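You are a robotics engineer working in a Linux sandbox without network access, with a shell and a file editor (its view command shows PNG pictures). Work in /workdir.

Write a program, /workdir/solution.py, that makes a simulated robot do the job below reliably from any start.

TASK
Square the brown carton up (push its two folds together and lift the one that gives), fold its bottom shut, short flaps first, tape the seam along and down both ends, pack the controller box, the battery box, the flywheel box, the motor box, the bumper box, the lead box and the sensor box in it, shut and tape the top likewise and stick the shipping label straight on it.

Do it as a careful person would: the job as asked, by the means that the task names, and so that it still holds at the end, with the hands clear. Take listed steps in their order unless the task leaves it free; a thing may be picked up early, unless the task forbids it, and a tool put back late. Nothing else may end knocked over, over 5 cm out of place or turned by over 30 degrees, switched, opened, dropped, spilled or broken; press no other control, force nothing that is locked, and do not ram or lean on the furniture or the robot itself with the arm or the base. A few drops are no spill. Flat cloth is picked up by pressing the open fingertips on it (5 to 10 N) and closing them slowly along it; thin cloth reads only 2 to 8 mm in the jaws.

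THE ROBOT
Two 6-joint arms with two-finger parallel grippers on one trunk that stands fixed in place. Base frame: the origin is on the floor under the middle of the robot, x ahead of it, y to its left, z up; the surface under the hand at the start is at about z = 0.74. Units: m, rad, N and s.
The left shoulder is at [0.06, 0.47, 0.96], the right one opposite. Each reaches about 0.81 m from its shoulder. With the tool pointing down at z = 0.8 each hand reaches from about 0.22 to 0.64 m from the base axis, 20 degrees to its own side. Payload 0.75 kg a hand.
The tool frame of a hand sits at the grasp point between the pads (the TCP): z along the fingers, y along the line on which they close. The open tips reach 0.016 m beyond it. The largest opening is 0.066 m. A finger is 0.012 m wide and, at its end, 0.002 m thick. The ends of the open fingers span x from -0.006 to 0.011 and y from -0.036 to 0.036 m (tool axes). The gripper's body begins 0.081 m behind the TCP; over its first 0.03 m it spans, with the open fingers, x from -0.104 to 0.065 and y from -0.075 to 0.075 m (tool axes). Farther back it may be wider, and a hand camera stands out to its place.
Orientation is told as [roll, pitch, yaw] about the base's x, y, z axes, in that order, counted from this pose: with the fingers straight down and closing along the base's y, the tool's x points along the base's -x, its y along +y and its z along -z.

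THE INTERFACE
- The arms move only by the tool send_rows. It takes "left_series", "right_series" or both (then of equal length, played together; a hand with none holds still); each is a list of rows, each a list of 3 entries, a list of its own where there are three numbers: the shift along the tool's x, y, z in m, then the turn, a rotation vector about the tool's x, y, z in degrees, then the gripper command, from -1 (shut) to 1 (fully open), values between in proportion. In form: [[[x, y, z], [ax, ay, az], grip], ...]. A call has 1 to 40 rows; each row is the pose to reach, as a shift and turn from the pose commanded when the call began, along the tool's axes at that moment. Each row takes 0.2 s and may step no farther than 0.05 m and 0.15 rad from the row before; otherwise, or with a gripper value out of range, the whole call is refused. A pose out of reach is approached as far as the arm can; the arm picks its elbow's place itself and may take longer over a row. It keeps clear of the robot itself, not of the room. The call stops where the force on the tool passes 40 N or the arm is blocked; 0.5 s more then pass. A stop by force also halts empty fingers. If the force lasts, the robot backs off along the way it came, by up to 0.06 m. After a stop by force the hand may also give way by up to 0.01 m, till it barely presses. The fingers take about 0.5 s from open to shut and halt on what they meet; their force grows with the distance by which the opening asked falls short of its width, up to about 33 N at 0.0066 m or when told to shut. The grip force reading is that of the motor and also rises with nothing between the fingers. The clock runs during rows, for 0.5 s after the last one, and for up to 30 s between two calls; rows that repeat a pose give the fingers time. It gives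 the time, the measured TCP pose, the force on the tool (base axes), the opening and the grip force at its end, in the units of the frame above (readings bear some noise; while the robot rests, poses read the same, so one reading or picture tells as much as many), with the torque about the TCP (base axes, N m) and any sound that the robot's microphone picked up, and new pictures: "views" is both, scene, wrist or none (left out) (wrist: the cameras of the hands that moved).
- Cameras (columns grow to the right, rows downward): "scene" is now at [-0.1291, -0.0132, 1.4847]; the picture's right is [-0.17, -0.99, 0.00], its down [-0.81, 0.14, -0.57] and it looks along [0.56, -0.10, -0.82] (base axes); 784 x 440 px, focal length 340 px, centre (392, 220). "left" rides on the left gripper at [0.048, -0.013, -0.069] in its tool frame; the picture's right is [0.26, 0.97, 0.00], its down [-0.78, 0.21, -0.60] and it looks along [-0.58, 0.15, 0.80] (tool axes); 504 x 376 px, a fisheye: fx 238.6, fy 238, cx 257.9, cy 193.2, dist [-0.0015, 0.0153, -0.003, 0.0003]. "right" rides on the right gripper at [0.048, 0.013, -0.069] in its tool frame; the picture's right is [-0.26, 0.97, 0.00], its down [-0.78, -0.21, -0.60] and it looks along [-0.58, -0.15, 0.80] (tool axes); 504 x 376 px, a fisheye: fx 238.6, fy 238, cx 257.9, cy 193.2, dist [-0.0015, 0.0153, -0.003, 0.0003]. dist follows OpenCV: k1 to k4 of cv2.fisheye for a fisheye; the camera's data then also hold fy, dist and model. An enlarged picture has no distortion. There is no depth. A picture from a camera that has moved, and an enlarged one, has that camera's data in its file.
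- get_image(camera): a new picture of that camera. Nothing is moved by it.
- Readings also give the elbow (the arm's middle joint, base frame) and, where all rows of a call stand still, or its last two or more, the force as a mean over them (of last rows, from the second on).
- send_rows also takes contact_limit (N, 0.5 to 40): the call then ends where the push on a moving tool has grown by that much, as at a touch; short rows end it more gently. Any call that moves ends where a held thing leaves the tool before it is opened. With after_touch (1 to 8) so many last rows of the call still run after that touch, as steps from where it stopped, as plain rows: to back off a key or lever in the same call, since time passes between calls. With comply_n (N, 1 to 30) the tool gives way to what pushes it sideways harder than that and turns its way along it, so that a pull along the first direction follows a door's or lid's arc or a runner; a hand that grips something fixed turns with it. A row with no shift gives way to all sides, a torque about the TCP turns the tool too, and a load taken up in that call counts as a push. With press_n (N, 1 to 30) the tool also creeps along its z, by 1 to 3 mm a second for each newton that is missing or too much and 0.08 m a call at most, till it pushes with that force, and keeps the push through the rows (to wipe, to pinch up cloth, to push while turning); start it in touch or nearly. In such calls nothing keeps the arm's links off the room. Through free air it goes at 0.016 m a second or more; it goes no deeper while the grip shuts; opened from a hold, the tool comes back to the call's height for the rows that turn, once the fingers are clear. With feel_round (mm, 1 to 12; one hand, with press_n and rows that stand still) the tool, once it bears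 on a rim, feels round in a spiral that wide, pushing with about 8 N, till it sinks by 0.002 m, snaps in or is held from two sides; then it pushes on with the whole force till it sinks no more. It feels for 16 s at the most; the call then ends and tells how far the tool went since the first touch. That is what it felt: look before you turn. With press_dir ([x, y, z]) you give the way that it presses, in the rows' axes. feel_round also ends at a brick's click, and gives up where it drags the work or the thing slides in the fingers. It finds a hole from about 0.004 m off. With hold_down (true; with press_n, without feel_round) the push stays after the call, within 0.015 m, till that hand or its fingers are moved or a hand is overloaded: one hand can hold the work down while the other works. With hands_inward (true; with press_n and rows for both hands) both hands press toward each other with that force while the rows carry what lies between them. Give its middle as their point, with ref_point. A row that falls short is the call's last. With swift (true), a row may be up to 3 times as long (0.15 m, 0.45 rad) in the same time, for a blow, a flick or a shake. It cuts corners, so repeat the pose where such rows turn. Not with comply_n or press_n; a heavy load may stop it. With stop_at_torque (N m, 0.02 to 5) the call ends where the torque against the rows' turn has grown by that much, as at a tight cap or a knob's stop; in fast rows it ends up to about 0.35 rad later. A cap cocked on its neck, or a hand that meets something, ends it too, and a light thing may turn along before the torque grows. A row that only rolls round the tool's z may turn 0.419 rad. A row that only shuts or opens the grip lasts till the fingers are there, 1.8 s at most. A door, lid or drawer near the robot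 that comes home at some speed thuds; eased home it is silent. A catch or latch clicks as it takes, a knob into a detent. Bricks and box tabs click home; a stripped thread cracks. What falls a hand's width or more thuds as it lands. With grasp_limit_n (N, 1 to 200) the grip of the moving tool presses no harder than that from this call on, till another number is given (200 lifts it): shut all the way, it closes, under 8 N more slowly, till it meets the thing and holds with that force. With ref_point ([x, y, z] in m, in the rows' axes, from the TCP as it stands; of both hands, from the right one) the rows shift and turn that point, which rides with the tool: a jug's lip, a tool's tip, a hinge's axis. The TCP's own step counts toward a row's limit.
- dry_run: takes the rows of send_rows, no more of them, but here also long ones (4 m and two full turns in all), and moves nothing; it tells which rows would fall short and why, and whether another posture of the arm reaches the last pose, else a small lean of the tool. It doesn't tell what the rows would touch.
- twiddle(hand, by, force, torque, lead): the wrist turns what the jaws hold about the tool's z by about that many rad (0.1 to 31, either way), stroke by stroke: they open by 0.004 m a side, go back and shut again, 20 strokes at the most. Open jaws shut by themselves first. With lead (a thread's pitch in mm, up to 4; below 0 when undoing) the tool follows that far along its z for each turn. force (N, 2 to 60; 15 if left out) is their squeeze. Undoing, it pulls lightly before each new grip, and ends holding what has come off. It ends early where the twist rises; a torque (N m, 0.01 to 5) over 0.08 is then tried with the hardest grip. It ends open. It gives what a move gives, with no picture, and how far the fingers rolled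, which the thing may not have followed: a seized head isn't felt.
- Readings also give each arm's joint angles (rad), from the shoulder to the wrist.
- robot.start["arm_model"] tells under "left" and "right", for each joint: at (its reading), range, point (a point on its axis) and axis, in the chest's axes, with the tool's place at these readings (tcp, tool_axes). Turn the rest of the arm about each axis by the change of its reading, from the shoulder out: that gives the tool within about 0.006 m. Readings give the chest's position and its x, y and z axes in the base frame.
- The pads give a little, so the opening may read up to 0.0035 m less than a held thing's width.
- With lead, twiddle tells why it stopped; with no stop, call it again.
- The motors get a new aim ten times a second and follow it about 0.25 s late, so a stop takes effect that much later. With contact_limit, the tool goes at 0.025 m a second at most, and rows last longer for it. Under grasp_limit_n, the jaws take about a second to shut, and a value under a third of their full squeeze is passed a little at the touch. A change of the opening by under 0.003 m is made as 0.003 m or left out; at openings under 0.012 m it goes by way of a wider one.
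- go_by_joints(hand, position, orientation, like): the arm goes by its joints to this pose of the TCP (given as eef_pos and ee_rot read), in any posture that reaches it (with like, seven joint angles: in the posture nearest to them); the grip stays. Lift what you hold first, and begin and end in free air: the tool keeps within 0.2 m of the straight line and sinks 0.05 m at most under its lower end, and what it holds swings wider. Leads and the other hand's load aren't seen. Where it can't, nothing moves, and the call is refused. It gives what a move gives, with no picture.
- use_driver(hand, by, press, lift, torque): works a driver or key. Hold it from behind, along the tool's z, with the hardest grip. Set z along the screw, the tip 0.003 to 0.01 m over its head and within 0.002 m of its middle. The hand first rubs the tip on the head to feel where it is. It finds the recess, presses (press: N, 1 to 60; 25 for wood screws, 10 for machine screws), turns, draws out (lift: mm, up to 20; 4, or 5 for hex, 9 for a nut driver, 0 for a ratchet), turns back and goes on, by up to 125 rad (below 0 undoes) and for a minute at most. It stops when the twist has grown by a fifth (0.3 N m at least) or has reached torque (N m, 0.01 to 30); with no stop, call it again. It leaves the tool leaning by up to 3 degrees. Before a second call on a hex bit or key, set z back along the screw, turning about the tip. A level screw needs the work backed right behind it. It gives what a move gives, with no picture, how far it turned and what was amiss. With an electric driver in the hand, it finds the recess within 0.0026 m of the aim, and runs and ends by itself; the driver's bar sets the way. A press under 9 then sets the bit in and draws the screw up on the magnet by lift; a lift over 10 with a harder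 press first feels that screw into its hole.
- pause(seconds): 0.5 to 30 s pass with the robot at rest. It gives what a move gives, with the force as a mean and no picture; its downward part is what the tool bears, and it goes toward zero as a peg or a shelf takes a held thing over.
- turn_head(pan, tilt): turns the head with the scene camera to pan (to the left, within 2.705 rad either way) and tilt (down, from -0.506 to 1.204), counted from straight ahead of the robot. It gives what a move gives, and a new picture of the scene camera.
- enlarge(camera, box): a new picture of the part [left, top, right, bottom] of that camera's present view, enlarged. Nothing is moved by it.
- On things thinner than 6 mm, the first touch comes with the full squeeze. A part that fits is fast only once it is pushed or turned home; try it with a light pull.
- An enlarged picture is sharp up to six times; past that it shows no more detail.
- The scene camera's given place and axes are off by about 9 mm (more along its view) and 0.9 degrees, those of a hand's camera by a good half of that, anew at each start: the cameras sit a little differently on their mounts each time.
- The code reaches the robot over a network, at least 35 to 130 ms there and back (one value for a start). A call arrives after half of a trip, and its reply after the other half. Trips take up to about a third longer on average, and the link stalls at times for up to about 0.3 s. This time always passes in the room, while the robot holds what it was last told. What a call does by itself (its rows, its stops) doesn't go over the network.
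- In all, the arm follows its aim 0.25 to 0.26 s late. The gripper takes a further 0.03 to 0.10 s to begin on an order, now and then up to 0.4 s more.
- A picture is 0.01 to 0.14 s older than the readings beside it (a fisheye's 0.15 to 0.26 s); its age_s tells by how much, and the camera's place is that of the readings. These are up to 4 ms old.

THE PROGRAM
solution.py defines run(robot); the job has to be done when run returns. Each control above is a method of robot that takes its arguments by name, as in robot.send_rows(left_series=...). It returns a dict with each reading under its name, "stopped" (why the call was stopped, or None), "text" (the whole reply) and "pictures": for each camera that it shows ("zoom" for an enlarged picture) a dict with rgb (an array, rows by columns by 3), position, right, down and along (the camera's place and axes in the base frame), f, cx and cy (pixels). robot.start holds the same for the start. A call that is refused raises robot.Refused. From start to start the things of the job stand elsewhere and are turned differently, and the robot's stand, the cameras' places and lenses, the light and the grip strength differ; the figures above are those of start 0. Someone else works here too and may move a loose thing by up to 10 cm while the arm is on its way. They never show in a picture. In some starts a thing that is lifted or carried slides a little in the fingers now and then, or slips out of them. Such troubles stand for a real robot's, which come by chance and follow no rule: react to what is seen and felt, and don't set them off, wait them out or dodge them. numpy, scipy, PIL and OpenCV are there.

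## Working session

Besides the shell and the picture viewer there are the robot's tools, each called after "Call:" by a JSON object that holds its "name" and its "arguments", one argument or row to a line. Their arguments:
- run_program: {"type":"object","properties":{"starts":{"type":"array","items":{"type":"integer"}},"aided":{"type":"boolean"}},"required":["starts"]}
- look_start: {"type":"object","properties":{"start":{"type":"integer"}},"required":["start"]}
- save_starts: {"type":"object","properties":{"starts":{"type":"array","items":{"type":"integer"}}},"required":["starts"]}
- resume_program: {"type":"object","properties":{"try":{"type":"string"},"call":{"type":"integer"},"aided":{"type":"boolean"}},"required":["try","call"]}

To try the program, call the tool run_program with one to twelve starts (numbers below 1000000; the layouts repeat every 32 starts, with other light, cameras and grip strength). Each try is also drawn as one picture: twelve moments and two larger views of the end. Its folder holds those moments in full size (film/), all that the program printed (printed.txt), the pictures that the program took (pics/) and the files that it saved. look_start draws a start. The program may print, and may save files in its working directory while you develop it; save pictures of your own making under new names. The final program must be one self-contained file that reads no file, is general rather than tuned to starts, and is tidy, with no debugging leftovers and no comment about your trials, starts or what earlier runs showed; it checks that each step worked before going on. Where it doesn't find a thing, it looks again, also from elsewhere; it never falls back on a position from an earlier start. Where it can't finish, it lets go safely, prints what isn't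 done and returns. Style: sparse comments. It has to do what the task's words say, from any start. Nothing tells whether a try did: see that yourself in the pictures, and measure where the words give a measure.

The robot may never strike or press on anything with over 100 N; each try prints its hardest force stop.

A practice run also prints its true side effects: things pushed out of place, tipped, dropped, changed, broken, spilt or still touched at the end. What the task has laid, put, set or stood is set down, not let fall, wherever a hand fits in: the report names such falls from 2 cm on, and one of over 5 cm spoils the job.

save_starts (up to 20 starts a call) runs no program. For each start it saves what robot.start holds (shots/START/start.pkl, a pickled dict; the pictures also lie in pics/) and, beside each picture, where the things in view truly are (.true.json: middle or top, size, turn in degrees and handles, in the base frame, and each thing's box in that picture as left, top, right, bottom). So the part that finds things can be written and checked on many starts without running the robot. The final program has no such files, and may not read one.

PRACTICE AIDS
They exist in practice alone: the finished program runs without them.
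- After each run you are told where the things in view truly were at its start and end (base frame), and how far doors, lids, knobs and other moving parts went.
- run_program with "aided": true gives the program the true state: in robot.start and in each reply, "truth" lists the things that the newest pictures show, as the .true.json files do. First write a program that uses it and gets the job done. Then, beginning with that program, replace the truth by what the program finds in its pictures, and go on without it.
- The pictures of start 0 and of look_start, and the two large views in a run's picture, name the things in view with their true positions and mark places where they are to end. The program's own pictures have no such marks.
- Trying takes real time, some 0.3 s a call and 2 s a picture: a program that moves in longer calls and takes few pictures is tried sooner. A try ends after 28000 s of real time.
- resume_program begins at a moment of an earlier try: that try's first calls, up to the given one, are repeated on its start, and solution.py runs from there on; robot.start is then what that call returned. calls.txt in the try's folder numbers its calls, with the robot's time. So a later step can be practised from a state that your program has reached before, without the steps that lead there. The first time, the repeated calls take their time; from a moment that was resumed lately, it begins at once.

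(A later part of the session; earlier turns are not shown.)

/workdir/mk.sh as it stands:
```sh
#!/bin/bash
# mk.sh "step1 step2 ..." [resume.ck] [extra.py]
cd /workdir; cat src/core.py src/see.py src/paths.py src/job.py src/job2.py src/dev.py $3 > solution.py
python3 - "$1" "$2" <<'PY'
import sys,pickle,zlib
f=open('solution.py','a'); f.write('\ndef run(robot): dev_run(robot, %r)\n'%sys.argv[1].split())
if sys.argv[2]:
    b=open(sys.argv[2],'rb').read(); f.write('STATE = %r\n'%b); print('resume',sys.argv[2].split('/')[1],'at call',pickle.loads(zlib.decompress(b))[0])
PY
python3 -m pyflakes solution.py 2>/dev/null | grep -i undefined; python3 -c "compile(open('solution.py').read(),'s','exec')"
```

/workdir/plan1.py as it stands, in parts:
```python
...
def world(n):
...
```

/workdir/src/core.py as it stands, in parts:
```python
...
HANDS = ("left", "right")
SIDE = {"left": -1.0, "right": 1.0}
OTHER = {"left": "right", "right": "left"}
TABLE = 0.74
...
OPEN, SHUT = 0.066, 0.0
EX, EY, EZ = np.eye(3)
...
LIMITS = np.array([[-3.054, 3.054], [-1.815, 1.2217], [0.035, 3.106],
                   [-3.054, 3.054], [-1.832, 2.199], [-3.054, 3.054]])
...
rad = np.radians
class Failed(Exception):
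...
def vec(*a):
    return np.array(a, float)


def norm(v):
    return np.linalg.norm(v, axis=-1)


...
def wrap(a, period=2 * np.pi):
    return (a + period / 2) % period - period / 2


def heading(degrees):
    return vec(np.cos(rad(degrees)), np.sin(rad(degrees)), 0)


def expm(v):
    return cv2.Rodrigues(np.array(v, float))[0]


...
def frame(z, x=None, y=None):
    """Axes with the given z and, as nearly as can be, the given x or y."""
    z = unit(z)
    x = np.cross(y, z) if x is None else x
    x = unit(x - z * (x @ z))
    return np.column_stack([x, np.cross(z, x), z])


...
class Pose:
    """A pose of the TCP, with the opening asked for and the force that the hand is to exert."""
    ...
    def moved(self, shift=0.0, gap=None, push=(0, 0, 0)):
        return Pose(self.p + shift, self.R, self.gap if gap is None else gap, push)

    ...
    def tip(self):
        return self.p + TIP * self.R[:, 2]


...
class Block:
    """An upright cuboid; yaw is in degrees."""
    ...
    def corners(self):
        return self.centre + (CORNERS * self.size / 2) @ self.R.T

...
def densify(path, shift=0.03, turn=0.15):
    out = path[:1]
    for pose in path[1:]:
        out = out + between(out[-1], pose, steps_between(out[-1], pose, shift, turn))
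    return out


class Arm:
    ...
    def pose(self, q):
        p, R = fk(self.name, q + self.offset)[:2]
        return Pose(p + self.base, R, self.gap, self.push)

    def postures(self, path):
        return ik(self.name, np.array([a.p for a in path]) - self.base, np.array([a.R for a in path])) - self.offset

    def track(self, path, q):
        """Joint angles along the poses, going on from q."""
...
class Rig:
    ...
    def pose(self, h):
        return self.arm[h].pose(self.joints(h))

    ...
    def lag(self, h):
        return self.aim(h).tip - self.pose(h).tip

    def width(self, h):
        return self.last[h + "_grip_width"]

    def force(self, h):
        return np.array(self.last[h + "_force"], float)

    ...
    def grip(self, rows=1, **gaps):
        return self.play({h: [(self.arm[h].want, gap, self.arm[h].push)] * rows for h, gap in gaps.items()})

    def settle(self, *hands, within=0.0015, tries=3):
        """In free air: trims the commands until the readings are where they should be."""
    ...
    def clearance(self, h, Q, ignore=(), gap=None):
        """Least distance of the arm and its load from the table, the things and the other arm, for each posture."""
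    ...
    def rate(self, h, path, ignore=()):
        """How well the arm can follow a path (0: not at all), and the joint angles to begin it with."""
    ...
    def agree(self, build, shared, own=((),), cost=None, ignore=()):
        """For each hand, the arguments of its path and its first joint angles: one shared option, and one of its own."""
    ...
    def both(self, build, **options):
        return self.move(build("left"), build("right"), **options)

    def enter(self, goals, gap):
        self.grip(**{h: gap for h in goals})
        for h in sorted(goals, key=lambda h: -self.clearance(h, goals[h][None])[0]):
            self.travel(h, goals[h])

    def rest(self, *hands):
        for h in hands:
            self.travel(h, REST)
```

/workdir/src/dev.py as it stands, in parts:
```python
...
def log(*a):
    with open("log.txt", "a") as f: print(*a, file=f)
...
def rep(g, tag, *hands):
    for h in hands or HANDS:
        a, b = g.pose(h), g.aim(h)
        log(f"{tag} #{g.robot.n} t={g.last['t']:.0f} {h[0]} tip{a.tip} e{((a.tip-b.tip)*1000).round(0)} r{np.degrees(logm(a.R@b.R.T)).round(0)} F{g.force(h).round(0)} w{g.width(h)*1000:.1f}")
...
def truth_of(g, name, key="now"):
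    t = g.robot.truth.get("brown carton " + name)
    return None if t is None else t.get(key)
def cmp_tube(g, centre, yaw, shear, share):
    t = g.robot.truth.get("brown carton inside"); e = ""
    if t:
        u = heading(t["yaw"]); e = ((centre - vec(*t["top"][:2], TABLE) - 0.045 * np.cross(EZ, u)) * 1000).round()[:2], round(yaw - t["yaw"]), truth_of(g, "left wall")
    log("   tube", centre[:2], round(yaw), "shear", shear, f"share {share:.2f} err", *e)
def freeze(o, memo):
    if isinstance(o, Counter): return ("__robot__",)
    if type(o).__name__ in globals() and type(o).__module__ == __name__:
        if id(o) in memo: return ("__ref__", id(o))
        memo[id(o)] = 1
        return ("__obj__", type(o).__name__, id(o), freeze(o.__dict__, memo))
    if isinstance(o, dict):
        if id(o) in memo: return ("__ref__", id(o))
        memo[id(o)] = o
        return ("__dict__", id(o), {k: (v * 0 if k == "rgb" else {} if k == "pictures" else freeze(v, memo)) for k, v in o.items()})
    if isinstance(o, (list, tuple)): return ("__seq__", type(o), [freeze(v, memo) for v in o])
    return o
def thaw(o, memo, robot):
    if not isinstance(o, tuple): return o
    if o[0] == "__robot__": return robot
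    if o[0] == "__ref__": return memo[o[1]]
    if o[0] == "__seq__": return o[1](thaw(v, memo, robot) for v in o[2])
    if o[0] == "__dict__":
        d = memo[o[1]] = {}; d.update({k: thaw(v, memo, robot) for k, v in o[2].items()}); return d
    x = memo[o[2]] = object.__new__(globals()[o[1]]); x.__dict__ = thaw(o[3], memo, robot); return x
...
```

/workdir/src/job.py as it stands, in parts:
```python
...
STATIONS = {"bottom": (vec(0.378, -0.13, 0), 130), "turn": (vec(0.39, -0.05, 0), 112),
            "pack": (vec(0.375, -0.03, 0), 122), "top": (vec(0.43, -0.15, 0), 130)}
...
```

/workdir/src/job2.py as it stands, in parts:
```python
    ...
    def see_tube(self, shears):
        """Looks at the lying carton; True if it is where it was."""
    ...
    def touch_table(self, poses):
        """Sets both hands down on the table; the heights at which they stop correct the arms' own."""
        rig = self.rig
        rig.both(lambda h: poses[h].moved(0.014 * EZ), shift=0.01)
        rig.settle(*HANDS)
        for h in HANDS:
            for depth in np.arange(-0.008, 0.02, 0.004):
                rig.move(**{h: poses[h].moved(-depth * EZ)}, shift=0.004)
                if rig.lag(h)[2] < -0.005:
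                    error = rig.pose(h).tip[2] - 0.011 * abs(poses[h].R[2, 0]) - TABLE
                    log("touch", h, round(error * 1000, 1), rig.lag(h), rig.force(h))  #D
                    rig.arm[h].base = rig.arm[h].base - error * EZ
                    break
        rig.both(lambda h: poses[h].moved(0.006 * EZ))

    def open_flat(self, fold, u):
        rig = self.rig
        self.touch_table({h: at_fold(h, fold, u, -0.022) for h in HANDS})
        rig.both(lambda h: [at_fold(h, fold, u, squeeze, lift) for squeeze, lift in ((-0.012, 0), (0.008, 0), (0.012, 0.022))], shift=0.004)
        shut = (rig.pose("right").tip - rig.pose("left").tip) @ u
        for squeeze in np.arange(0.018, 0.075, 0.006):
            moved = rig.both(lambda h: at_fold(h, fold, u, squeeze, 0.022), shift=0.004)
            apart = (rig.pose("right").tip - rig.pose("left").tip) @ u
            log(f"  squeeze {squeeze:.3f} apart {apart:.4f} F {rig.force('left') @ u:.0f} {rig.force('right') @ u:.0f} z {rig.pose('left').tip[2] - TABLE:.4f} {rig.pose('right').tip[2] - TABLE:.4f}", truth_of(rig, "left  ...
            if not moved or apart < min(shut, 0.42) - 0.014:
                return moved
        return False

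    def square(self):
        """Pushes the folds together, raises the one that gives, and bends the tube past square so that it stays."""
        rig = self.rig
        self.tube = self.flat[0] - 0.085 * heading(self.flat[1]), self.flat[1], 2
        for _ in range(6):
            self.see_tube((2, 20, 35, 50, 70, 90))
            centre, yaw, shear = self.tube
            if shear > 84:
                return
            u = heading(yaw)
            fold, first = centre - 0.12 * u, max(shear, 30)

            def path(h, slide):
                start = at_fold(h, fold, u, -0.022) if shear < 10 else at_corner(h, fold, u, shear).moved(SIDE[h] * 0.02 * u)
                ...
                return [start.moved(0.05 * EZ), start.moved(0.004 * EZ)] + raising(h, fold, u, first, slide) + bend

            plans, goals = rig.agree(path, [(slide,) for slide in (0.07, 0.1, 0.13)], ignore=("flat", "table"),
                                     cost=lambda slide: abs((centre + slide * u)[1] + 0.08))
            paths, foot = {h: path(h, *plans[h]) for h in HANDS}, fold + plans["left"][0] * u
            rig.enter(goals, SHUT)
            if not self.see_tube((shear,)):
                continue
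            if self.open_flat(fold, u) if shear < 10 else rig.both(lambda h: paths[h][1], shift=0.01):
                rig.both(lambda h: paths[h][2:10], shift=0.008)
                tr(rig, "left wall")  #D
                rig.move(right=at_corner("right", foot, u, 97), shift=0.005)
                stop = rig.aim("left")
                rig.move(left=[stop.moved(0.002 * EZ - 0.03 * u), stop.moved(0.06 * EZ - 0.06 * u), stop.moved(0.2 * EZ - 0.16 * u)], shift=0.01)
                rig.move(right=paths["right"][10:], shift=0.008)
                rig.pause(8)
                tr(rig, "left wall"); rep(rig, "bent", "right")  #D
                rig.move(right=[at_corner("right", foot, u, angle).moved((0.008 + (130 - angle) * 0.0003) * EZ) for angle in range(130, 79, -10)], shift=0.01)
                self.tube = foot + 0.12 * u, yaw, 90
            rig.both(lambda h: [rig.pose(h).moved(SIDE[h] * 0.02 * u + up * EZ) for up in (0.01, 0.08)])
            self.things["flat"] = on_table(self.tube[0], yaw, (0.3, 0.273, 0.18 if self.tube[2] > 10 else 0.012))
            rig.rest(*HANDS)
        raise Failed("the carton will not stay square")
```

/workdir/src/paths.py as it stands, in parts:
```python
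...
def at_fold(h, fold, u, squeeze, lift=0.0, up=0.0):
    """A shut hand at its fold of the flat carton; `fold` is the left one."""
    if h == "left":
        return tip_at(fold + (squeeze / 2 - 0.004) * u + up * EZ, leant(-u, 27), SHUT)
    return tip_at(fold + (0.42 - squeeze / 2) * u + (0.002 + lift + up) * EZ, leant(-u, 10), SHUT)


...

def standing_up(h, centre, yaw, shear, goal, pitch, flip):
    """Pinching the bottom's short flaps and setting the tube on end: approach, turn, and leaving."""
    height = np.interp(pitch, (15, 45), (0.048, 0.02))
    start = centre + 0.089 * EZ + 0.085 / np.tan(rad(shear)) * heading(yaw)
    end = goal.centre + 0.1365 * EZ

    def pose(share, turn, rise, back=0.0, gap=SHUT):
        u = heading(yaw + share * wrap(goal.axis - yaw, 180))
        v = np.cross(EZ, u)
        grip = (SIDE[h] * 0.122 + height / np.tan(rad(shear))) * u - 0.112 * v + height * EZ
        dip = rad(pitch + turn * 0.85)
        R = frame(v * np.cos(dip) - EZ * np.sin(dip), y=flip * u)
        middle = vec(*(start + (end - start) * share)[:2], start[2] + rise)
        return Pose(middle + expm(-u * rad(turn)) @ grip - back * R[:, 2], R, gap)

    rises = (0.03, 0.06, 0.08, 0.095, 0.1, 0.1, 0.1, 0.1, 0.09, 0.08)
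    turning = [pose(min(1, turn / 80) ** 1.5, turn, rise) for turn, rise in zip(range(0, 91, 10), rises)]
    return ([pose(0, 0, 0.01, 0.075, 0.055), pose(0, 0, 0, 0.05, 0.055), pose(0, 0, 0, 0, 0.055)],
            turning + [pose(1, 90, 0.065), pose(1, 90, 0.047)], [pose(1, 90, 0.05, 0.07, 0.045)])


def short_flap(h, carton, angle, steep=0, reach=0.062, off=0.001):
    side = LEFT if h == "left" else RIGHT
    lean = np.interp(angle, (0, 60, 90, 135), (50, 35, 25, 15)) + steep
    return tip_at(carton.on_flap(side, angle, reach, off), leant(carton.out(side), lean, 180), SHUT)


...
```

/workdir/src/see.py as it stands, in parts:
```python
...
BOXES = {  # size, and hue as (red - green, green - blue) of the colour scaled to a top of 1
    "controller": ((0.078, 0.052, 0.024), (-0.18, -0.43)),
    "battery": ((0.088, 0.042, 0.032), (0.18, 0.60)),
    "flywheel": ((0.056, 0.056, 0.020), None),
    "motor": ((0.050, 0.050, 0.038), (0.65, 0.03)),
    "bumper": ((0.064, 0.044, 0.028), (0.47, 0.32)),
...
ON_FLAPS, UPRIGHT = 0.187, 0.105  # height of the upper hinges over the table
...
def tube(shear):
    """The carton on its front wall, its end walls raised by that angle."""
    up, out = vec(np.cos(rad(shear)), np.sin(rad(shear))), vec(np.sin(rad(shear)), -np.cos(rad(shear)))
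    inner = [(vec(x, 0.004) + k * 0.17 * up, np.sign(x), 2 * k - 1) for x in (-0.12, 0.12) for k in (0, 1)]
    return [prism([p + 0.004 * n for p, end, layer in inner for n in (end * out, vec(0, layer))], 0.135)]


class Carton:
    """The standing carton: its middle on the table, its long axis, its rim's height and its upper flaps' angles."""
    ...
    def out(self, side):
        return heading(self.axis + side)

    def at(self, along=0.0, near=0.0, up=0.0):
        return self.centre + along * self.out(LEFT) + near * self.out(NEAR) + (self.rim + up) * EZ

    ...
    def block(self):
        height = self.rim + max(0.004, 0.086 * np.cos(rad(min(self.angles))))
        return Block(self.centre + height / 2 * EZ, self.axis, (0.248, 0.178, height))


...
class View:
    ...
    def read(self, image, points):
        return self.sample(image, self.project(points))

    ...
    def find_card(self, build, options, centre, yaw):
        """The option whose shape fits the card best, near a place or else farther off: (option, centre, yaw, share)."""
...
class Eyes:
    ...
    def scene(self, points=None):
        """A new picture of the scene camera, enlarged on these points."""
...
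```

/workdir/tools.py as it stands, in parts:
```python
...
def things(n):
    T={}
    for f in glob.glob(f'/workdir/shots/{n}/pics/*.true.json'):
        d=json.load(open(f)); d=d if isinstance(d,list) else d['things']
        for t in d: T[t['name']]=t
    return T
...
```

```bash
cd /workdir && cat > l.sh <<'E'
#!/bin/bash
# l.sh [n runs] [lines] : logs of the last n runs
cd /workdir; for R in $(ls -d runs/* | tail -${1:-1}); do echo "== $R"; cut -c1-${W:-190} $R/log.txt | grep -Ev "${X:-^$}" | grep -E "${G:-.}" | tail -${2:-60}; done
E
chmod +x l.sh; ./l.sh
```

```text
== runs/059_start0
  squeeze 0.042 apart 0.4229 F -24 22 z 0.0043 0.0213 8.2
  squeeze 0.048 apart 0.4236 F -28 24 z 0.0042 0.0203 7.8
  squeeze 0.054 apart 0.4229 F -31 27 z 0.0039 0.0203 7.7
  squeeze 0.060 apart 0.4228 F -31 31 z 0.0042 0.0200 7.6
   #240 send_rows STOP stopped in row 1 (left hand): the force on the tool passed its limit at 40 N (the readings are from after the stop); the
  squeeze 0.066 apart 0.4232 F -2 2 z 0.0045 0.0199 6.1
   tube [ 0.429 -0.023] -97 shear 2 share 0.61 err [5. 2.] 0 2.0
agree 1.76 {'left': (0.13,), 'right': (0.13,)}
   tube [ 0.429 -0.023] -97 shear 2 share 0.64 err [5. 2.] 0 2.0
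touch left -0.2 [-0.003  0.001 -0.009] [-8.9  8.8 14.7]
touch right 0.6 [ 0.001  0.001 -0.009] [-10.3  -4.7  24.2]
  squeeze 0.018 apart 0.4230 F -12 9 z 0.0046 0.0241 2.0
  squeeze 0.024 apart 0.4233 F -17 12 z 0.0050 0.0224 2.0
  squeeze 0.030 apart 0.4234 F -18 16 z 0.0045 0.0212 2.0
  squeeze 0.036 apart 0.4220 F -19 19 z 0.0049 0.0213 8.2
  squeeze 0.042 apart 0.4225 F -24 21 z 0.0041 0.0215 8.3
  squeeze 0.048 apart 0.4221 F -29 24 z 0.0052 0.0207 8.0
  squeeze 0.054 apart 0.4228 F -30 29 z 0.0045 0.0197 7.7
  squeeze 0.060 apart 0.4224 F -31 30 z 0.0043 0.0199 7.7
   #273 send_rows STOP stopped in row 1 (left hand): the force on the tool passed its limit at 40 N (the readings are from after the stop); the
  squeeze 0.066 apart 0.4232 F -1 1 z 0.0040 0.0199 6.2
   tube [ 0.438 -0.023] -98 shear 2 share 0.59 err [5. 2.] 0 2.0
agree 1.75 {'left': (0.13,), 'right': (0.13,)}
   tube [ 0.438 -0.023] -98 shear 2 share 0.64 err [5. 2.] 0 2.0
touch left -0.8 [-0.001  0.002 -0.008] [-6.8  7.2 10.1]
touch right -0.1 [ 0.001  0.    -0.008] [-11.4  -4.2  23.1]
  squeeze 0.018 apart 0.4223 F -12 9 z 0.0050 0.0246 2.0
  squeeze 0.024 apart 0.4235 F -14 13 z 0.0048 0.0232 2.0
  squeeze 0.030 apart 0.4225 F -16 14 z 0.0059 0.0233 2.0
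  squeeze 0.036 apart 0.4227 F -18 15 z 0.0056 0.0214 6.7
  squeeze 0.042 apart 0.4226 F -21 21 z 0.0049 0.0210 8.2
  squeeze 0.048 apart 0.4228 F -24 23 z 0.0048 0.0215 8.2
  squeeze 0.054 apart 0.4225 F -26 26 z 0.0058 0.0211 8.1
  squeeze 0.060 apart 0.4228 F -29 29 z 0.0057 0.0201 7.7
  squeeze 0.066 apart 0.4232 F -33 32 z 0.0055 0.0194 7.6
   #308 send_rows STOP stopped in row 1 (left hand): the force on the tool passed its limit at 40 N (the readings are from after the stop); the
  squeeze 0.072 apart 0.4228 F -1 2 z 0.0046 0.0191 6.3
   tube [ 0.448 -0.022] -98 shear 2 share 0.65 err [5. 2.] 1 2.0
agree 1.73 {'left': (0.13,), 'right': (0.13,)}
   tube [ 0.448 -0.022] -98 shear 2 share 0.66 err [5. 2.] 1 2.0
touch left 0.5 [-0.001  0.001 -0.005] [-7.5  6.1 10.4]
touch right -0.3 [ 0.001  0.001 -0.008] [-10.5  -4.6  23.5]
  squeeze 0.018 apart 0.4232 F -12 10 z 0.0048 0.0226 2.0
  squeeze 0.024 apart 0.4238 F -14 13 z 0.0043 0.0216 2.0
  squeeze 0.030 apart 0.4241 F -16 15 z 0.0052 0.0216 2.0
  squeeze 0.036 apart 0.4232 F -18 18 z 0.0047 0.0208 2.7
  squeeze 0.042 apart 0.4227 F -23 21 z 0.0045 0.0209 8.0
  squeeze 0.048 apart 0.4233 F -26 23 z 0.0046 0.0205 7.9
  squeeze 0.054 apart 0.4231 F -26 26 z 0.0053 0.0202 7.6
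  squeeze 0.060 apart 0.4230 F -28 29 z 0.0047 0.0199 7.5
  squeeze 0.066 apart 0.4230 F -30 32 z 0.0052 0.0192 7.2
   #341 send_rows STOP stopped in row 1 (left hand): the force on the tool passed its limit at 40 N (the readings are from after the stop); the
  squeeze 0.072 apart 0.4247 F -1 2 z 0.0041 0.0188 6.1
FAIL Traceback (most recent call last):
  File "solution.py", line 1403, in dev_run
    (getattr(j, s) if hasattr(j, s) else lambda: globals()[s](j))(); ck(j, s)
    ~~~~~~~~~~~~~~~~~~~~~~~~~~~~~~~~~~~~~~~~~~~~~~~~~~~~~~~~~~~~~^^
  File "solution.py", line 1305, in square
    raise Failed("the carton will not stay square")
<run_path>.Failed: the carton will not stay square
```

```bash
cd /workdir && head -12 runs/059_start0/log.txt; python3 - <<'E'
s=open('src/job2.py').read()
a=s.index("        shut = (rig.pose"); b=s.index("    def square(self)")
s=s[:a]+'''        for squeeze in np.arange(0.018, 0.09, 0.006):
            if not rig.both(lambda h: at_fold(h, fold, u, squeeze, 0.022), shift=0.004):
                return False
            apart = (rig.pose("right").tip - rig.pose("left").tip) @ u
            log(f"  squeeze {squeeze:.3f} apart {apart:.4f} F {rig.force('left') @ u:.0f} {rig.force('right') @ u:.0f} z {rig.pose('left').tip[2] - TABLE:.4f} {rig.pose('right').tip[2] - TABLE:.4f}", truth_of(rig, "left wall"))  #D
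            if (rig.force("right") - rig.force("left")) @ u > 2 * force or apart < 0.4:
                break
        return True

'''+s[b:]
s=s.replace("def open_flat(self, fold, u):","def open_flat(self, fold, u, force):")
s=s.replace("        for _ in range(6):\n            self.see_tube((2, 20","        for force in (24, 28, 24, 31, 21, 28, 0):\n            self.see_tube((2, 20")
s=s.replace("self.open_flat(fold, u) if","self.open_flat(fold, u, force) if")
s=s.replace("np.arange(-0.008, 0.02, 0.004)","np.arange(-0.008, 0.02, 0.003)").replace("rig.lag(h)[2] < -0.005","rig.lag(h)[2] < -0.004")
s+='''
    def see_carton(self, *states):
        """Looks at the standing carton, whose flaps are in one of the states; True if it is where it was."""
        was = self.carton
        view = self.eyes.scene(Block(was.at(), 0, (0.42, 0.56, 0.3)).corners())
        angles, centre, axis, share = view.find_card(was.shape, states or [was.angles], was.centre, was.axis)
        cmp_carton(self.rig, centre, axis, angles, share)  #D
        if share < 0.3:
            raise Failed("the carton is not to be seen")
        self.place(Carton(centre, axis, was.rim, angles))
        return norm(centre - was.centre) < 0.007 and abs(axis - was.axis) < 3

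    def place(self, carton):
        self.things.pop("flat", None)
        self.carton, self.things["carton"] = carton, carton.block()

    def stand_up(self):
        """Takes the tube by its bottom's short flaps and stands it on end, bottom up."""
        rig, goal = self.rig, Carton(*STATIONS["bottom"], ON_FLAPS)
        for _ in range(4):
            self.see_tube((self.tube[2],))
            plans, goals = rig.agree(lambda h, *how: sum(standing_up(h, *self.tube, goal, *how), []), [(15,), (25,), (35,), (45,)],
                                     [(1,), (-1,)], lambda pitch, flip: 0.005 * pitch, ("flat",))
            paths = {h: standing_up(h, *self.tube, goal, *plans[h]) for h in HANDS}
            rig.enter(goals, 0.055)
            if not self.see_tube((self.tube[2],)):
                continue
            rig.both(lambda h: paths[h][0][1])
            rig.settle(*HANDS)
            if rig.both(lambda h: paths[h][0][2], shift=0.01):
                rig.grip(3, left=SHUT, right=SHUT)
            rep(rig, "pinch")  #D
            if all(0.0012 < rig.width(h) < 0.006 for h in HANDS):
                rig.both(lambda h: paths[h][1], shift=0.012)
                rep(rig, "stood")  #D
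                rig.grip(2, left=0.045, right=0.045)
                rig.both(lambda h: paths[h][2], shift=0.012)
                self.place(goal)
                rig.rest(*HANDS)
                self.see_carton()
                return
            rig.grip(2, left=0.055, right=0.055)
            rig.both(lambda h: paths[h][0][0], shift=0.012)
            rig.rest(*HANDS)
        raise Failed("the carton cannot be stood up")
'''
open('src/job2.py','w').write(s)
s=open('src/dev.py').read()
s=s.replace('''def freeze(''','''def cmp_carton(g, centre, axis, angles, share):
    T = g.robot.truth; t = T.get("brown carton inside"); e = ""
    if t: e = ((centre - vec(*t["top"][:2], TABLE)) * 1000).round()[:2], round(wrap(axis - t["yaw"], 180)), "tilt", t.get("tilt"), " ".join(f"{k.split()[2][0]}{k.split()[3][0]}{v['now']:.0f}" for k, v in sorted(T.items()) if "now" in v and abs(v["now"]) > 1.5)
    log("   carton", centre[:2], round(axis), angles, f"share {share:.2f} err", *e)
def freeze(''')
open('src/dev.py','w').write(s)
E
./mk.sh "calibrate survey clear square stand_up" runs/058_start0/clear.ck
```

```text
   tube [ 0.407 -0.021] -94 shear 2 share 0.62 err [5. 3.] 1 2.0
agree 1.8 {'left': (0.1,), 'right': (0.1,)}
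   tube [ 0.407 -0.021] -94 shear 2 share 0.64 err [5. 3.] 1 2.0
touch left 0.3 [-0.003  0.003 -0.009] [-8.4  9.6 16.3]
touch right 0.8 [ 0.001  0.001 -0.009] [-11.7  -4.8  26.2]
  squeeze 0.018 apart 0.4227 F -11 11 z 0.0054 0.0235 2.0
  squeeze 0.024 apart 0.4230 F -16 15 z 0.0048 0.0232 2.0
  squeeze 0.030 apart 0.4231 F -19 18 z 0.0049 0.0225 2.0
  squeeze 0.036 apart 0.4218 F -21 21 z 0.0049 0.0225 8.7
  squeeze 0.042 apart 0.4225 F -24 22 z 0.0047 0.0218 8.5
  squeeze 0.048 apart 0.4227 F -29 25 z 0.0048 0.0209 8.2
  squeeze 0.054 apart 0.4218 F -32 28 z 0.0045 0.0209 8.2
resume 058_start0 at call 151
```

Call:
{"name": "resume_program", "arguments": {
  "try": "058_start0",
  "call": 151,
  "aided": true
}}

```text
start 0: the program ran to its end; ended at 441 s after 34 calls; force stops 0; side effects: none; picture: runs/060_start0/film.png
truly, at the start (base frame, m): controller box middle [0.504, 0.351, 0.752], turned -90.0 degrees; brown carton inside top [0.357, -0.026, 0.828], turned -94.0 degrees; battery box middle [0.346, 0.275, 0.756], turned 169.0 degrees; flywheel box middle [0.573, -0.086, 0.75], turned 89.0 degrees; motor box middle [0.469, 0.225, 0.759], turned -131.0 degrees; bumper box middle [0.613, 0.326, 0.754], turned -10.0 degrees; lead box middle [0.589, -0.2, 0.753], turned 131.0 degrees; sensor box middle [0.63, 0.07, 0.751], turned 156.0 degrees; shipping label middle [0.682, -0.331, 0.815], turned -88.0 degrees; brown carton front bottom flap middle [0.308, -0.022, 0.742], turned to 0.0 degrees (shut 90.0, open 0.0); brown carton back bottom flap middle [0.295, -0.191, 0.752], turned to 0.0 degrees (shut 90.0, open 0.0); brown carton left bottom flap middle [0.315, 0.013, 0.749], turned to 0.0 degrees (shut 90.0, open 0.0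); brown carton back wall middle [0.388, -0.199, 0.752], turned to 178.0 degrees (shut 90.0, open 0.0); brown carton left wall middle [0.404, 0.006, 0.749], turned to 2.0 degrees (shut 90.0, open 0.0); brown carton left top flap middle [0.494, -0.001, 0.749], turned to 0.0 degrees (shut 90.0, open 0.0); brown carton front top flap middle [0.495, -0.037, 0.742], turned to 0.0 degrees (shut 90.0, open 0.0)
truly, at the end (base frame, m): brown carton middle [0.394, -0.125, 0.742], turned -95.0 degrees; controller box middle [0.504, 0.351, 0.752], turned -90.0 degrees; battery box middle [0.346, 0.275, 0.756], turned 169.0 degrees; flywheel box middle [0.415, 0.418, 0.75], turned -90.0 degrees; motor box middle [0.324, 0.418, 0.759], turned 91.0 degrees; bumper box middle [0.613, 0.326, 0.754], turned -10.0 degrees; lead box middle [0.383, 0.343, 0.753], turned 180.0 degrees; sensor box middle [0.63, 0.07, 0.751], turned 156.0 degrees; shipping label middle [0.682, -0.331, 0.815], turned -88.0 degrees; red tape gun middle [0.462, -0.432, 0.769], turned -13.0 degrees; brown carton right wall middle [0.384, -0.242, 0.829], turned to 92.8 degrees (shut 90.0, open 0.0); brown carton right bottom flap middle [0.295, -0.235, 0.828], turned to -0.0 degrees (shut 90.0, open 0.0); brown carton right top flap middle [0.474, -0.249, 0.828], turned to -0.0 degrees (shut 90.0, open 0.0)
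truly, parts that move: brown carton front bottom flap turns from 90 (shut) to 0 (open) degrees: 0 at the start, 0 to 0 on the way, 0 at the end; brown carton back bottom flap turns from 90 (shut) to 0 (open) degrees: 0 at the start, 0 to 0 on the way, 0 at the end; brown carton left bottom flap turns from 90 (shut) to 0 (open) degrees: 0 at the start, 0 to 0.2 on the way, 0.2 at the end; brown carton back wall turns from 90 (shut) to 0 (open) degrees: 178 at the start, 45 to 178 on the way, 87.2 at the end; brown carton left wall turns from 90 (shut) to 0 (open) degrees: 2 at the start, 2 to 95.8 on the way, 95.8 at the end; brown carton left top flap turns from 90 (shut) to 0 (open) degrees: 0 at the start, 0 to 0 on the way, 0 at the end; brown carton front top flap turns from 90 (shut) to 0 (open) degrees: 0 at the start, 0 to 0.2 on the way, 0.2 at the end; brown carton right wall turns from 90 (shut) to 0 (open) degrees: 2 at the start, 2 to 135 on the way, 92.8 at the end
```

```bash
cd /workdir && ./l.sh 1 45
```

```text
== runs/060_start0
   tube [ 0.407 -0.021] -94 shear 2 share 0.60 err [5. 3.] 1 2.0
agree 1.8 {'left': (0.1,), 'right': (0.1,)}
   tube [ 0.407 -0.021] -94 shear 2 share 0.62 err [5. 3.] 1 2.0
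touch left -0.4 [ 0.001  0.001 -0.006] [-8.7  9.5 17.4]
touch right 0.7 [ 0.001  0.    -0.005] [-6.3 -2.  17. ]
  squeeze 0.018 apart 0.4221 F -14 12 z 0.0056 0.0231 2.0
  squeeze 0.024 apart 0.4230 F -17 15 z 0.0050 0.0237 2.0
  squeeze 0.030 apart 0.4226 F -19 17 z 0.0061 0.0221 4.4
  squeeze 0.036 apart 0.4217 F -21 21 z 0.0056 0.0227 8.8
  squeeze 0.042 apart 0.4217 F -25 24 z 0.0055 0.0216 8.4
   T left wall=88
   T left wall=96
bent #179 t=424 r tip[ 0.405 -0.139  0.864] e[ 7. -3. 22.] r[ 1. -2. -1.] F[-2. -8. 21.] w0.0
   tube [ 0.399 -0.125] -94 shear 93 share 0.57 err [ 5. -0.] 1 95.8
CK square #184 t=440
   tube [ 0.399 -0.125] -94 shear 93 share 0.58 err [ 5. -0.] 1 95.8
FAIL     ~~~~~~~~~~~~~~~~~~~~~~~~~~~~~~~~~~~~~~~~~~~~~~~~~~~~~~~~~~~~~^^
  File "solution.py", line 1327, in stand_up
    plans, goals = rig.agree(lambda h, *how: sum(standing_up(h, *self.tube, goal, *how), []), [(15,), (25,), (35,), (45,)],
                   ~~~~~~~~~^^^^^^^^^^^^^^^^^^^^^^^^^^^^^^^^^^^^^^^^^^^^^^^^^^^^^^^^^^^^^^^^^^^^^^^^^^^^^^^^^^^^^^^^^^^^^^^
                             [(1,), (-1,)], lambda pitch, flip: 0.005 * pitch, ("flat",))
                             ^^^^^^^^^^^^^^^^^^^^^^^^^^^^^^^^^^^^^^^^^^^^^^^^^^^^^^^^^^^^
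  File "solution.py", line 490, in agree
    raise Failed("the two hands find no posture for their work")
<run_path>.Failed: the two hands find no posture for their work
```

```bash
cd /workdir && sed -i 's/rig.pause(8)/rig.pause(5)/; s/"left wall")/"back wall")/' src/job2.py && sed -i 's/truth_of(g, "left wall")/truth_of(g, "right wall"), truth_of(g, "left wall")/' src/dev.py && cat > off.py <<'E'
exec(open('/workdir/plan1.py').read().split("if __name__")[0])
import zlib
log=print
def loadck(f):
    n,name,truth,st=pickle.loads(zlib.decompress(open(f,'rb').read())); r=types.SimpleNamespace(n=n,truth=truth); return thaw(st,{},r)
def why(g,h,path,ignore=()):
    path=densify(path); arm=g.arm[h]; out=[]
    gap=max(arm.gap if a.gap is None else a.gap for a in path)
    for q in arm.postures(path[:1])[:,0]:
        Q=arm.track(path,q); m=np.nan_to_num(np.minimum(Q-LIMITS[:,0],LIMITS[:,1]-Q),nan=-9); i,k=np.unravel_index(m.argmin(),m.shape)
        c=g.clearance(h,np.nan_to_num(Q),(*ignore,OTHER[h]),gap)
        out.append(f"m{m.min():.2f}(j{k}@{i}/{len(Q)}) el{np.nanmin(Q[:,2]):.2f} w{np.nanmin(np.abs(Q[:,4])):.2f}@{np.nanargmin(np.abs(Q[:,4])) if np.isfinite(Q[:,4]).any() else -1} c{c.min()*1000:.0f}@{c.argmin()}")
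    return " | ".join(out)
E
python3 - <<'E'
exec(open('off.py').read())
j=loadck('runs/060_start0/square.ck'); g=j.rig; goal=Carton(*STATIONS["bottom"],ON_FLAPS)
for pitch in (15,25,35,45):
  for h in HANDS:
    print(pitch,h,why(g,h,sum(standing_up(h,*j.tube,goal,pitch,-1),[]),('flat',)))
E
```

```text
15 left m-9.00(j1@16/28) el0.54 w1.24@7 c0@2 | m-9.00(j1@16/28) el0.54 w1.20@7 c0@2
15 right m0.15(j5@3/28) el0.53 w0.80@13 c-6@3 | m-0.18(j5@21/28) el0.53 w0.78@13 c-6@3
25 left m-9.00(j1@17/29) el0.42 w1.15@4 c6@4 | m-9.00(j1@17/29) el0.42 w1.11@4 c6@4
25 right m-9.00(j1@27/29) el0.52 w0.89@12 c1@4 | m-9.00(j1@27/29) el0.52 w0.86@12 c1@4
35 left m-9.00(j1@17/29) el0.24 w1.03@4 c11@4 | m-9.00(j1@17/29) el0.24 w1.00@4 c11@4
35 right m-9.00(j1@23/29) el0.76 w0.91@10 c8@4 | m-9.00(j1@23/29) el0.76 w0.89@10 c8@4
45 left m-9.00(j1@16/29) el0.51 w0.95@4 c18@4 | m-9.00(j1@16/29) el0.51 w0.92@4 c18@4
45 right m-9.00(j1@23/29) el0.52 w0.82@4 c15@4 | m-9.00(j1@23/29) el0.52 w0.80@4 c15@4
```

```bash
cd /workdir && python3 - <<'E'
s=open('src/paths.py').read()
a=s.index("def standing_up"); b=s.index("def short_flap")
s=s[:a]+'''def standing_up(h, centre, yaw, shear, goal, pitch, most):
    """Pinching the bottom's short flaps and tipping the tube over its far edge: approach, turn, and leaving."""
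    height = np.interp(pitch, (15, 35), (0.058, 0.04))
    ahead = heading(yaw + wrap(goal.axis - yaw, 180) + 90)
    start, end = centre + 0.1365 * heading(yaw + 90), goal.centre - 0.089 * ahead

    def pose(share, turn, rise, back=0.0, gap=SHUT):
        u = heading(yaw + share * wrap(goal.axis - yaw, 180))
        v = np.cross(EZ, u)
        grip = (SIDE[h] * 0.122 + (height + 0.085) / np.tan(rad(shear))) * u - 0.2485 * v + (0.089 + height) * EZ
        dip = rad(pitch + min(turn, most))
        R = frame(v * np.cos(dip) - EZ * np.sin(dip), y=-u)
        return Pose(start + (end - start) * share + rise * EZ + expm(-u * rad(turn)) @ grip - back * R[:, 2], R, gap)

    lifted = [pose(share, share * most, 0.016) for share in np.linspace(0, 1, 9)]
    return ([pose(0, 0, 0.02, 0.06, 0.055), pose(0, 0, 0.005, 0.045, 0.055), pose(0, 0, 0, 0, 0.055)],
            lifted + [pose(1, most, 0), pose(1, 90, -0.002)], [pose(1, 90, 0, 0.02, 0.045), pose(1, 90, 0, 0.05, 0.045).moved(-0.03 * ahead)])


'''+s[b:]
open('src/paths.py','w').write(s)
E
python3 - <<'E'
exec(open('off.py').read())
log=lambda *a: None
for n in range(16):
    j=world(n); g=j.rig; [g.things.pop(k) for k in BOXES]; c,yaw=j.flat; u=heading(yaw); c=c-.085*u
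    c=c+u*min((.07,.1,.13),key=lambda s:abs((c+s*u)[1]+.06)); out=[]
    for G in ((.36,-.03,90),(.36,-.05,105),(.34,-.05,105),(.39,-.05,105)):
        goal=Carton(G[:2],G[2],ON_FLAPS); best=None
        for most in (90,82,74,66,58):
            for pitch in (15,20,25,30,35):
                if all(g.rate(h,sum(standing_up(h,c,yaw,90,goal,pitch,most),[]),('flat',OTHER[h]))[0] for h in HANDS): best=(most,pitch); break
            if best: break
        out.append(best)
    print(n,c[:2].round(2),out)
    if n in (0,9,12):
        for h in HANDS: print('   ',h,why(g,h,sum(standing_up(h,c,yaw,90,Carton((.36,-.03),90,ON_FLAPS),20,74),[]),('flat',)).split('|')[0])
E
```

```text
0 [ 0.4 -0.1] [(82, 15), (82, 15), (90, 15), (82, 15)]
    left m0.38(j4@27/28) el0.75 w1.13@7 c10@3 
    right m0.35(j5@3/28) el1.09 w1.10@9 c7@3 
1 [ 0.42 -0.18] [(82, 15), (82, 15), (90, 15), (82, 15)]
2 [ 0.37 -0.14] [(82, 15), (82, 15), (90, 15), (82, 15)]
3 [ 0.49 -0.12] [(82, 15), (82, 15), (90, 15), (82, 15)]
4 [ 0.39 -0.16] [(82, 15), (82, 15), (90, 15), (82, 15)]
5 [ 0.44 -0.1 ] [(82, 15), (82, 15), (90, 15), (82, 15)]
6 [ 0.43 -0.06] [(82, 15), (82, 15), (90, 15), (82, 15)]
7 [ 0.47 -0.06] [(82, 15), (82, 15), (90, 15), (82, 15)]
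8 [ 0.39 -0.18] [None, None, None, None]
9 [0.33 0.03] [(82, 15), (82, 15), (90, 15), (82, 15)]
    left m0.38(j4@27/28) el0.75 w1.25@11 c7@3 
    right m0.51(j4@27/28) el1.09 w1.15@9 c7@3 
10 [ 0.35 -0.17] [(82, 15), (82, 15), (90, 15), (82, 15)]
11 [ 0.42 -0.08] [(82, 15), (82, 15), (90, 15), (82, 15)]
12 [ 0.35 -0.08] [(82, 15), (82, 15), (90, 15), (82, 15)]
    left m0.38(j4@27/28) el0.75 w1.25@9 c7@3 
    right m0.33(j5@3/28) el1.09 w1.12@9 c7@3 
13 [ 0.41 -0.09] [(82, 15), (82, 15), (90, 15), (82, 15)]
14 [ 0.35 -0.14] [(82, 15), (82, 15), (90, 15), (82, 15)]
15 [ 0.42 -0.08] [(82, 15), (82, 15), (90, 15), (82, 15)]
```

```bash
cd /workdir && python3 - <<'E'
exec(open('off.py').read())
log=lambda *a: None
for n in (8,):
  j=world(n); g=j.rig; [g.things.pop(k) for k in BOXES]; c0,yaw=j.flat; u=heading(yaw); c0=c0-.085*u
  for s in (0.0,.04,.07):
    c=c0+s*u
    for pitch in (15,25,35):
      for h in HANDS: print(s,pitch,h,why(g,h,sum(standing_up(h,c,yaw,90,Carton((.35,-.05),105,ON_FLAPS),pitch,74),[]),('flat',)))
E
```

```text
0.0 15 left m0.10(j1@0/28) el0.67 w1.54@24 c4@3 | m-0.10(j4@0/28) el0.67 w1.54@24 c4@3
0.0 15 right m-0.02(j5@3/28) el1.07 w0.70@9 c12@2 | m-0.08(j3@25/28) el1.07 w0.70@9 c12@2
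0.0 25 left m0.19(j1@0/28) el0.73 w1.61@11 c11@3 | m-0.24(j3@20/28) el0.73 w1.61@11 c11@3
0.0 25 right m0.13(j5@3/28) el0.87 w0.63@7 c16@3 | m-0.16(j3@20/28) el0.87 w0.63@7 c16@3
0.0 35 left m0.28(j1@1/28) el0.79 w1.57@9 c19@3 | m-0.40(j3@20/28) el0.79 w1.57@9 c19@3
0.0 35 right m0.12(j4@27/28) el0.64 w0.54@6 c22@3 | m-0.25(j4@27/28) el0.64 w0.54@6 c22@3
0.04 15 left m-9.00(j1@0/28) elnan wnan@-1 c289@0 | m-9.00(j1@0/28) elnan wnan@-1 c289@0
0.04 15 right m-0.10(j5@3/28) el1.07 w0.61@8 c-19@0 | m-0.08(j3@25/28) el1.07 w0.61@8 c-19@0
0.04 25 left m-9.00(j1@0/28) elnan wnan@-1 c290@0 | m-9.00(j1@0/28) elnan wnan@-1 c290@0
0.04 25 right m0.05(j5@3/28) el0.87 w0.53@7 c-1@0 | m-0.16(j3@20/28) el0.87 w0.53@7 c-1@0
0.04 35 left m-9.00(j1@0/28) elnan wnan@-1 c291@0 | m-9.00(j1@0/28) elnan wnan@-1 c291@0
0.04 35 right m0.12(j4@27/28) el0.64 w0.44@6 c22@1 | m-0.25(j4@27/28) el0.64 w0.44@6 c22@1
0.07 15 left m-9.00(j1@0/28) elnan wnan@-1 c289@0 | m-9.00(j1@0/28) elnan wnan@-1 c289@0
0.07 15 right m-0.13(j5@2/28) el1.07 w0.53@8 c-44@0 | m-0.08(j3@25/28) el1.07 w0.53@8 c-44@0
0.07 25 left m-9.00(j1@0/28) elnan wnan@-1 c290@0 | m-9.00(j1@0/28) elnan wnan@-1 c290@0
0.07 25 right m-0.01(j5@3/28) el0.87 w0.44@7 c-20@0 | m-0.16(j3@20/28) el0.87 w0.44@7 c-20@0
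0.07 35 left m-9.00(j1@0/28) elnan wnan@-1 c292@0 | m-9.00(j1@0/28) elnan wnan@-1 c292@0
0.07 35 right m0.12(j4@27/28) el0.64 w0.35@6 c7@1 | m-0.25(j4@27/28) el0.64 w0.35@6 c7@1<string>:12: RuntimeWarning: All-NaN slice encountered
```

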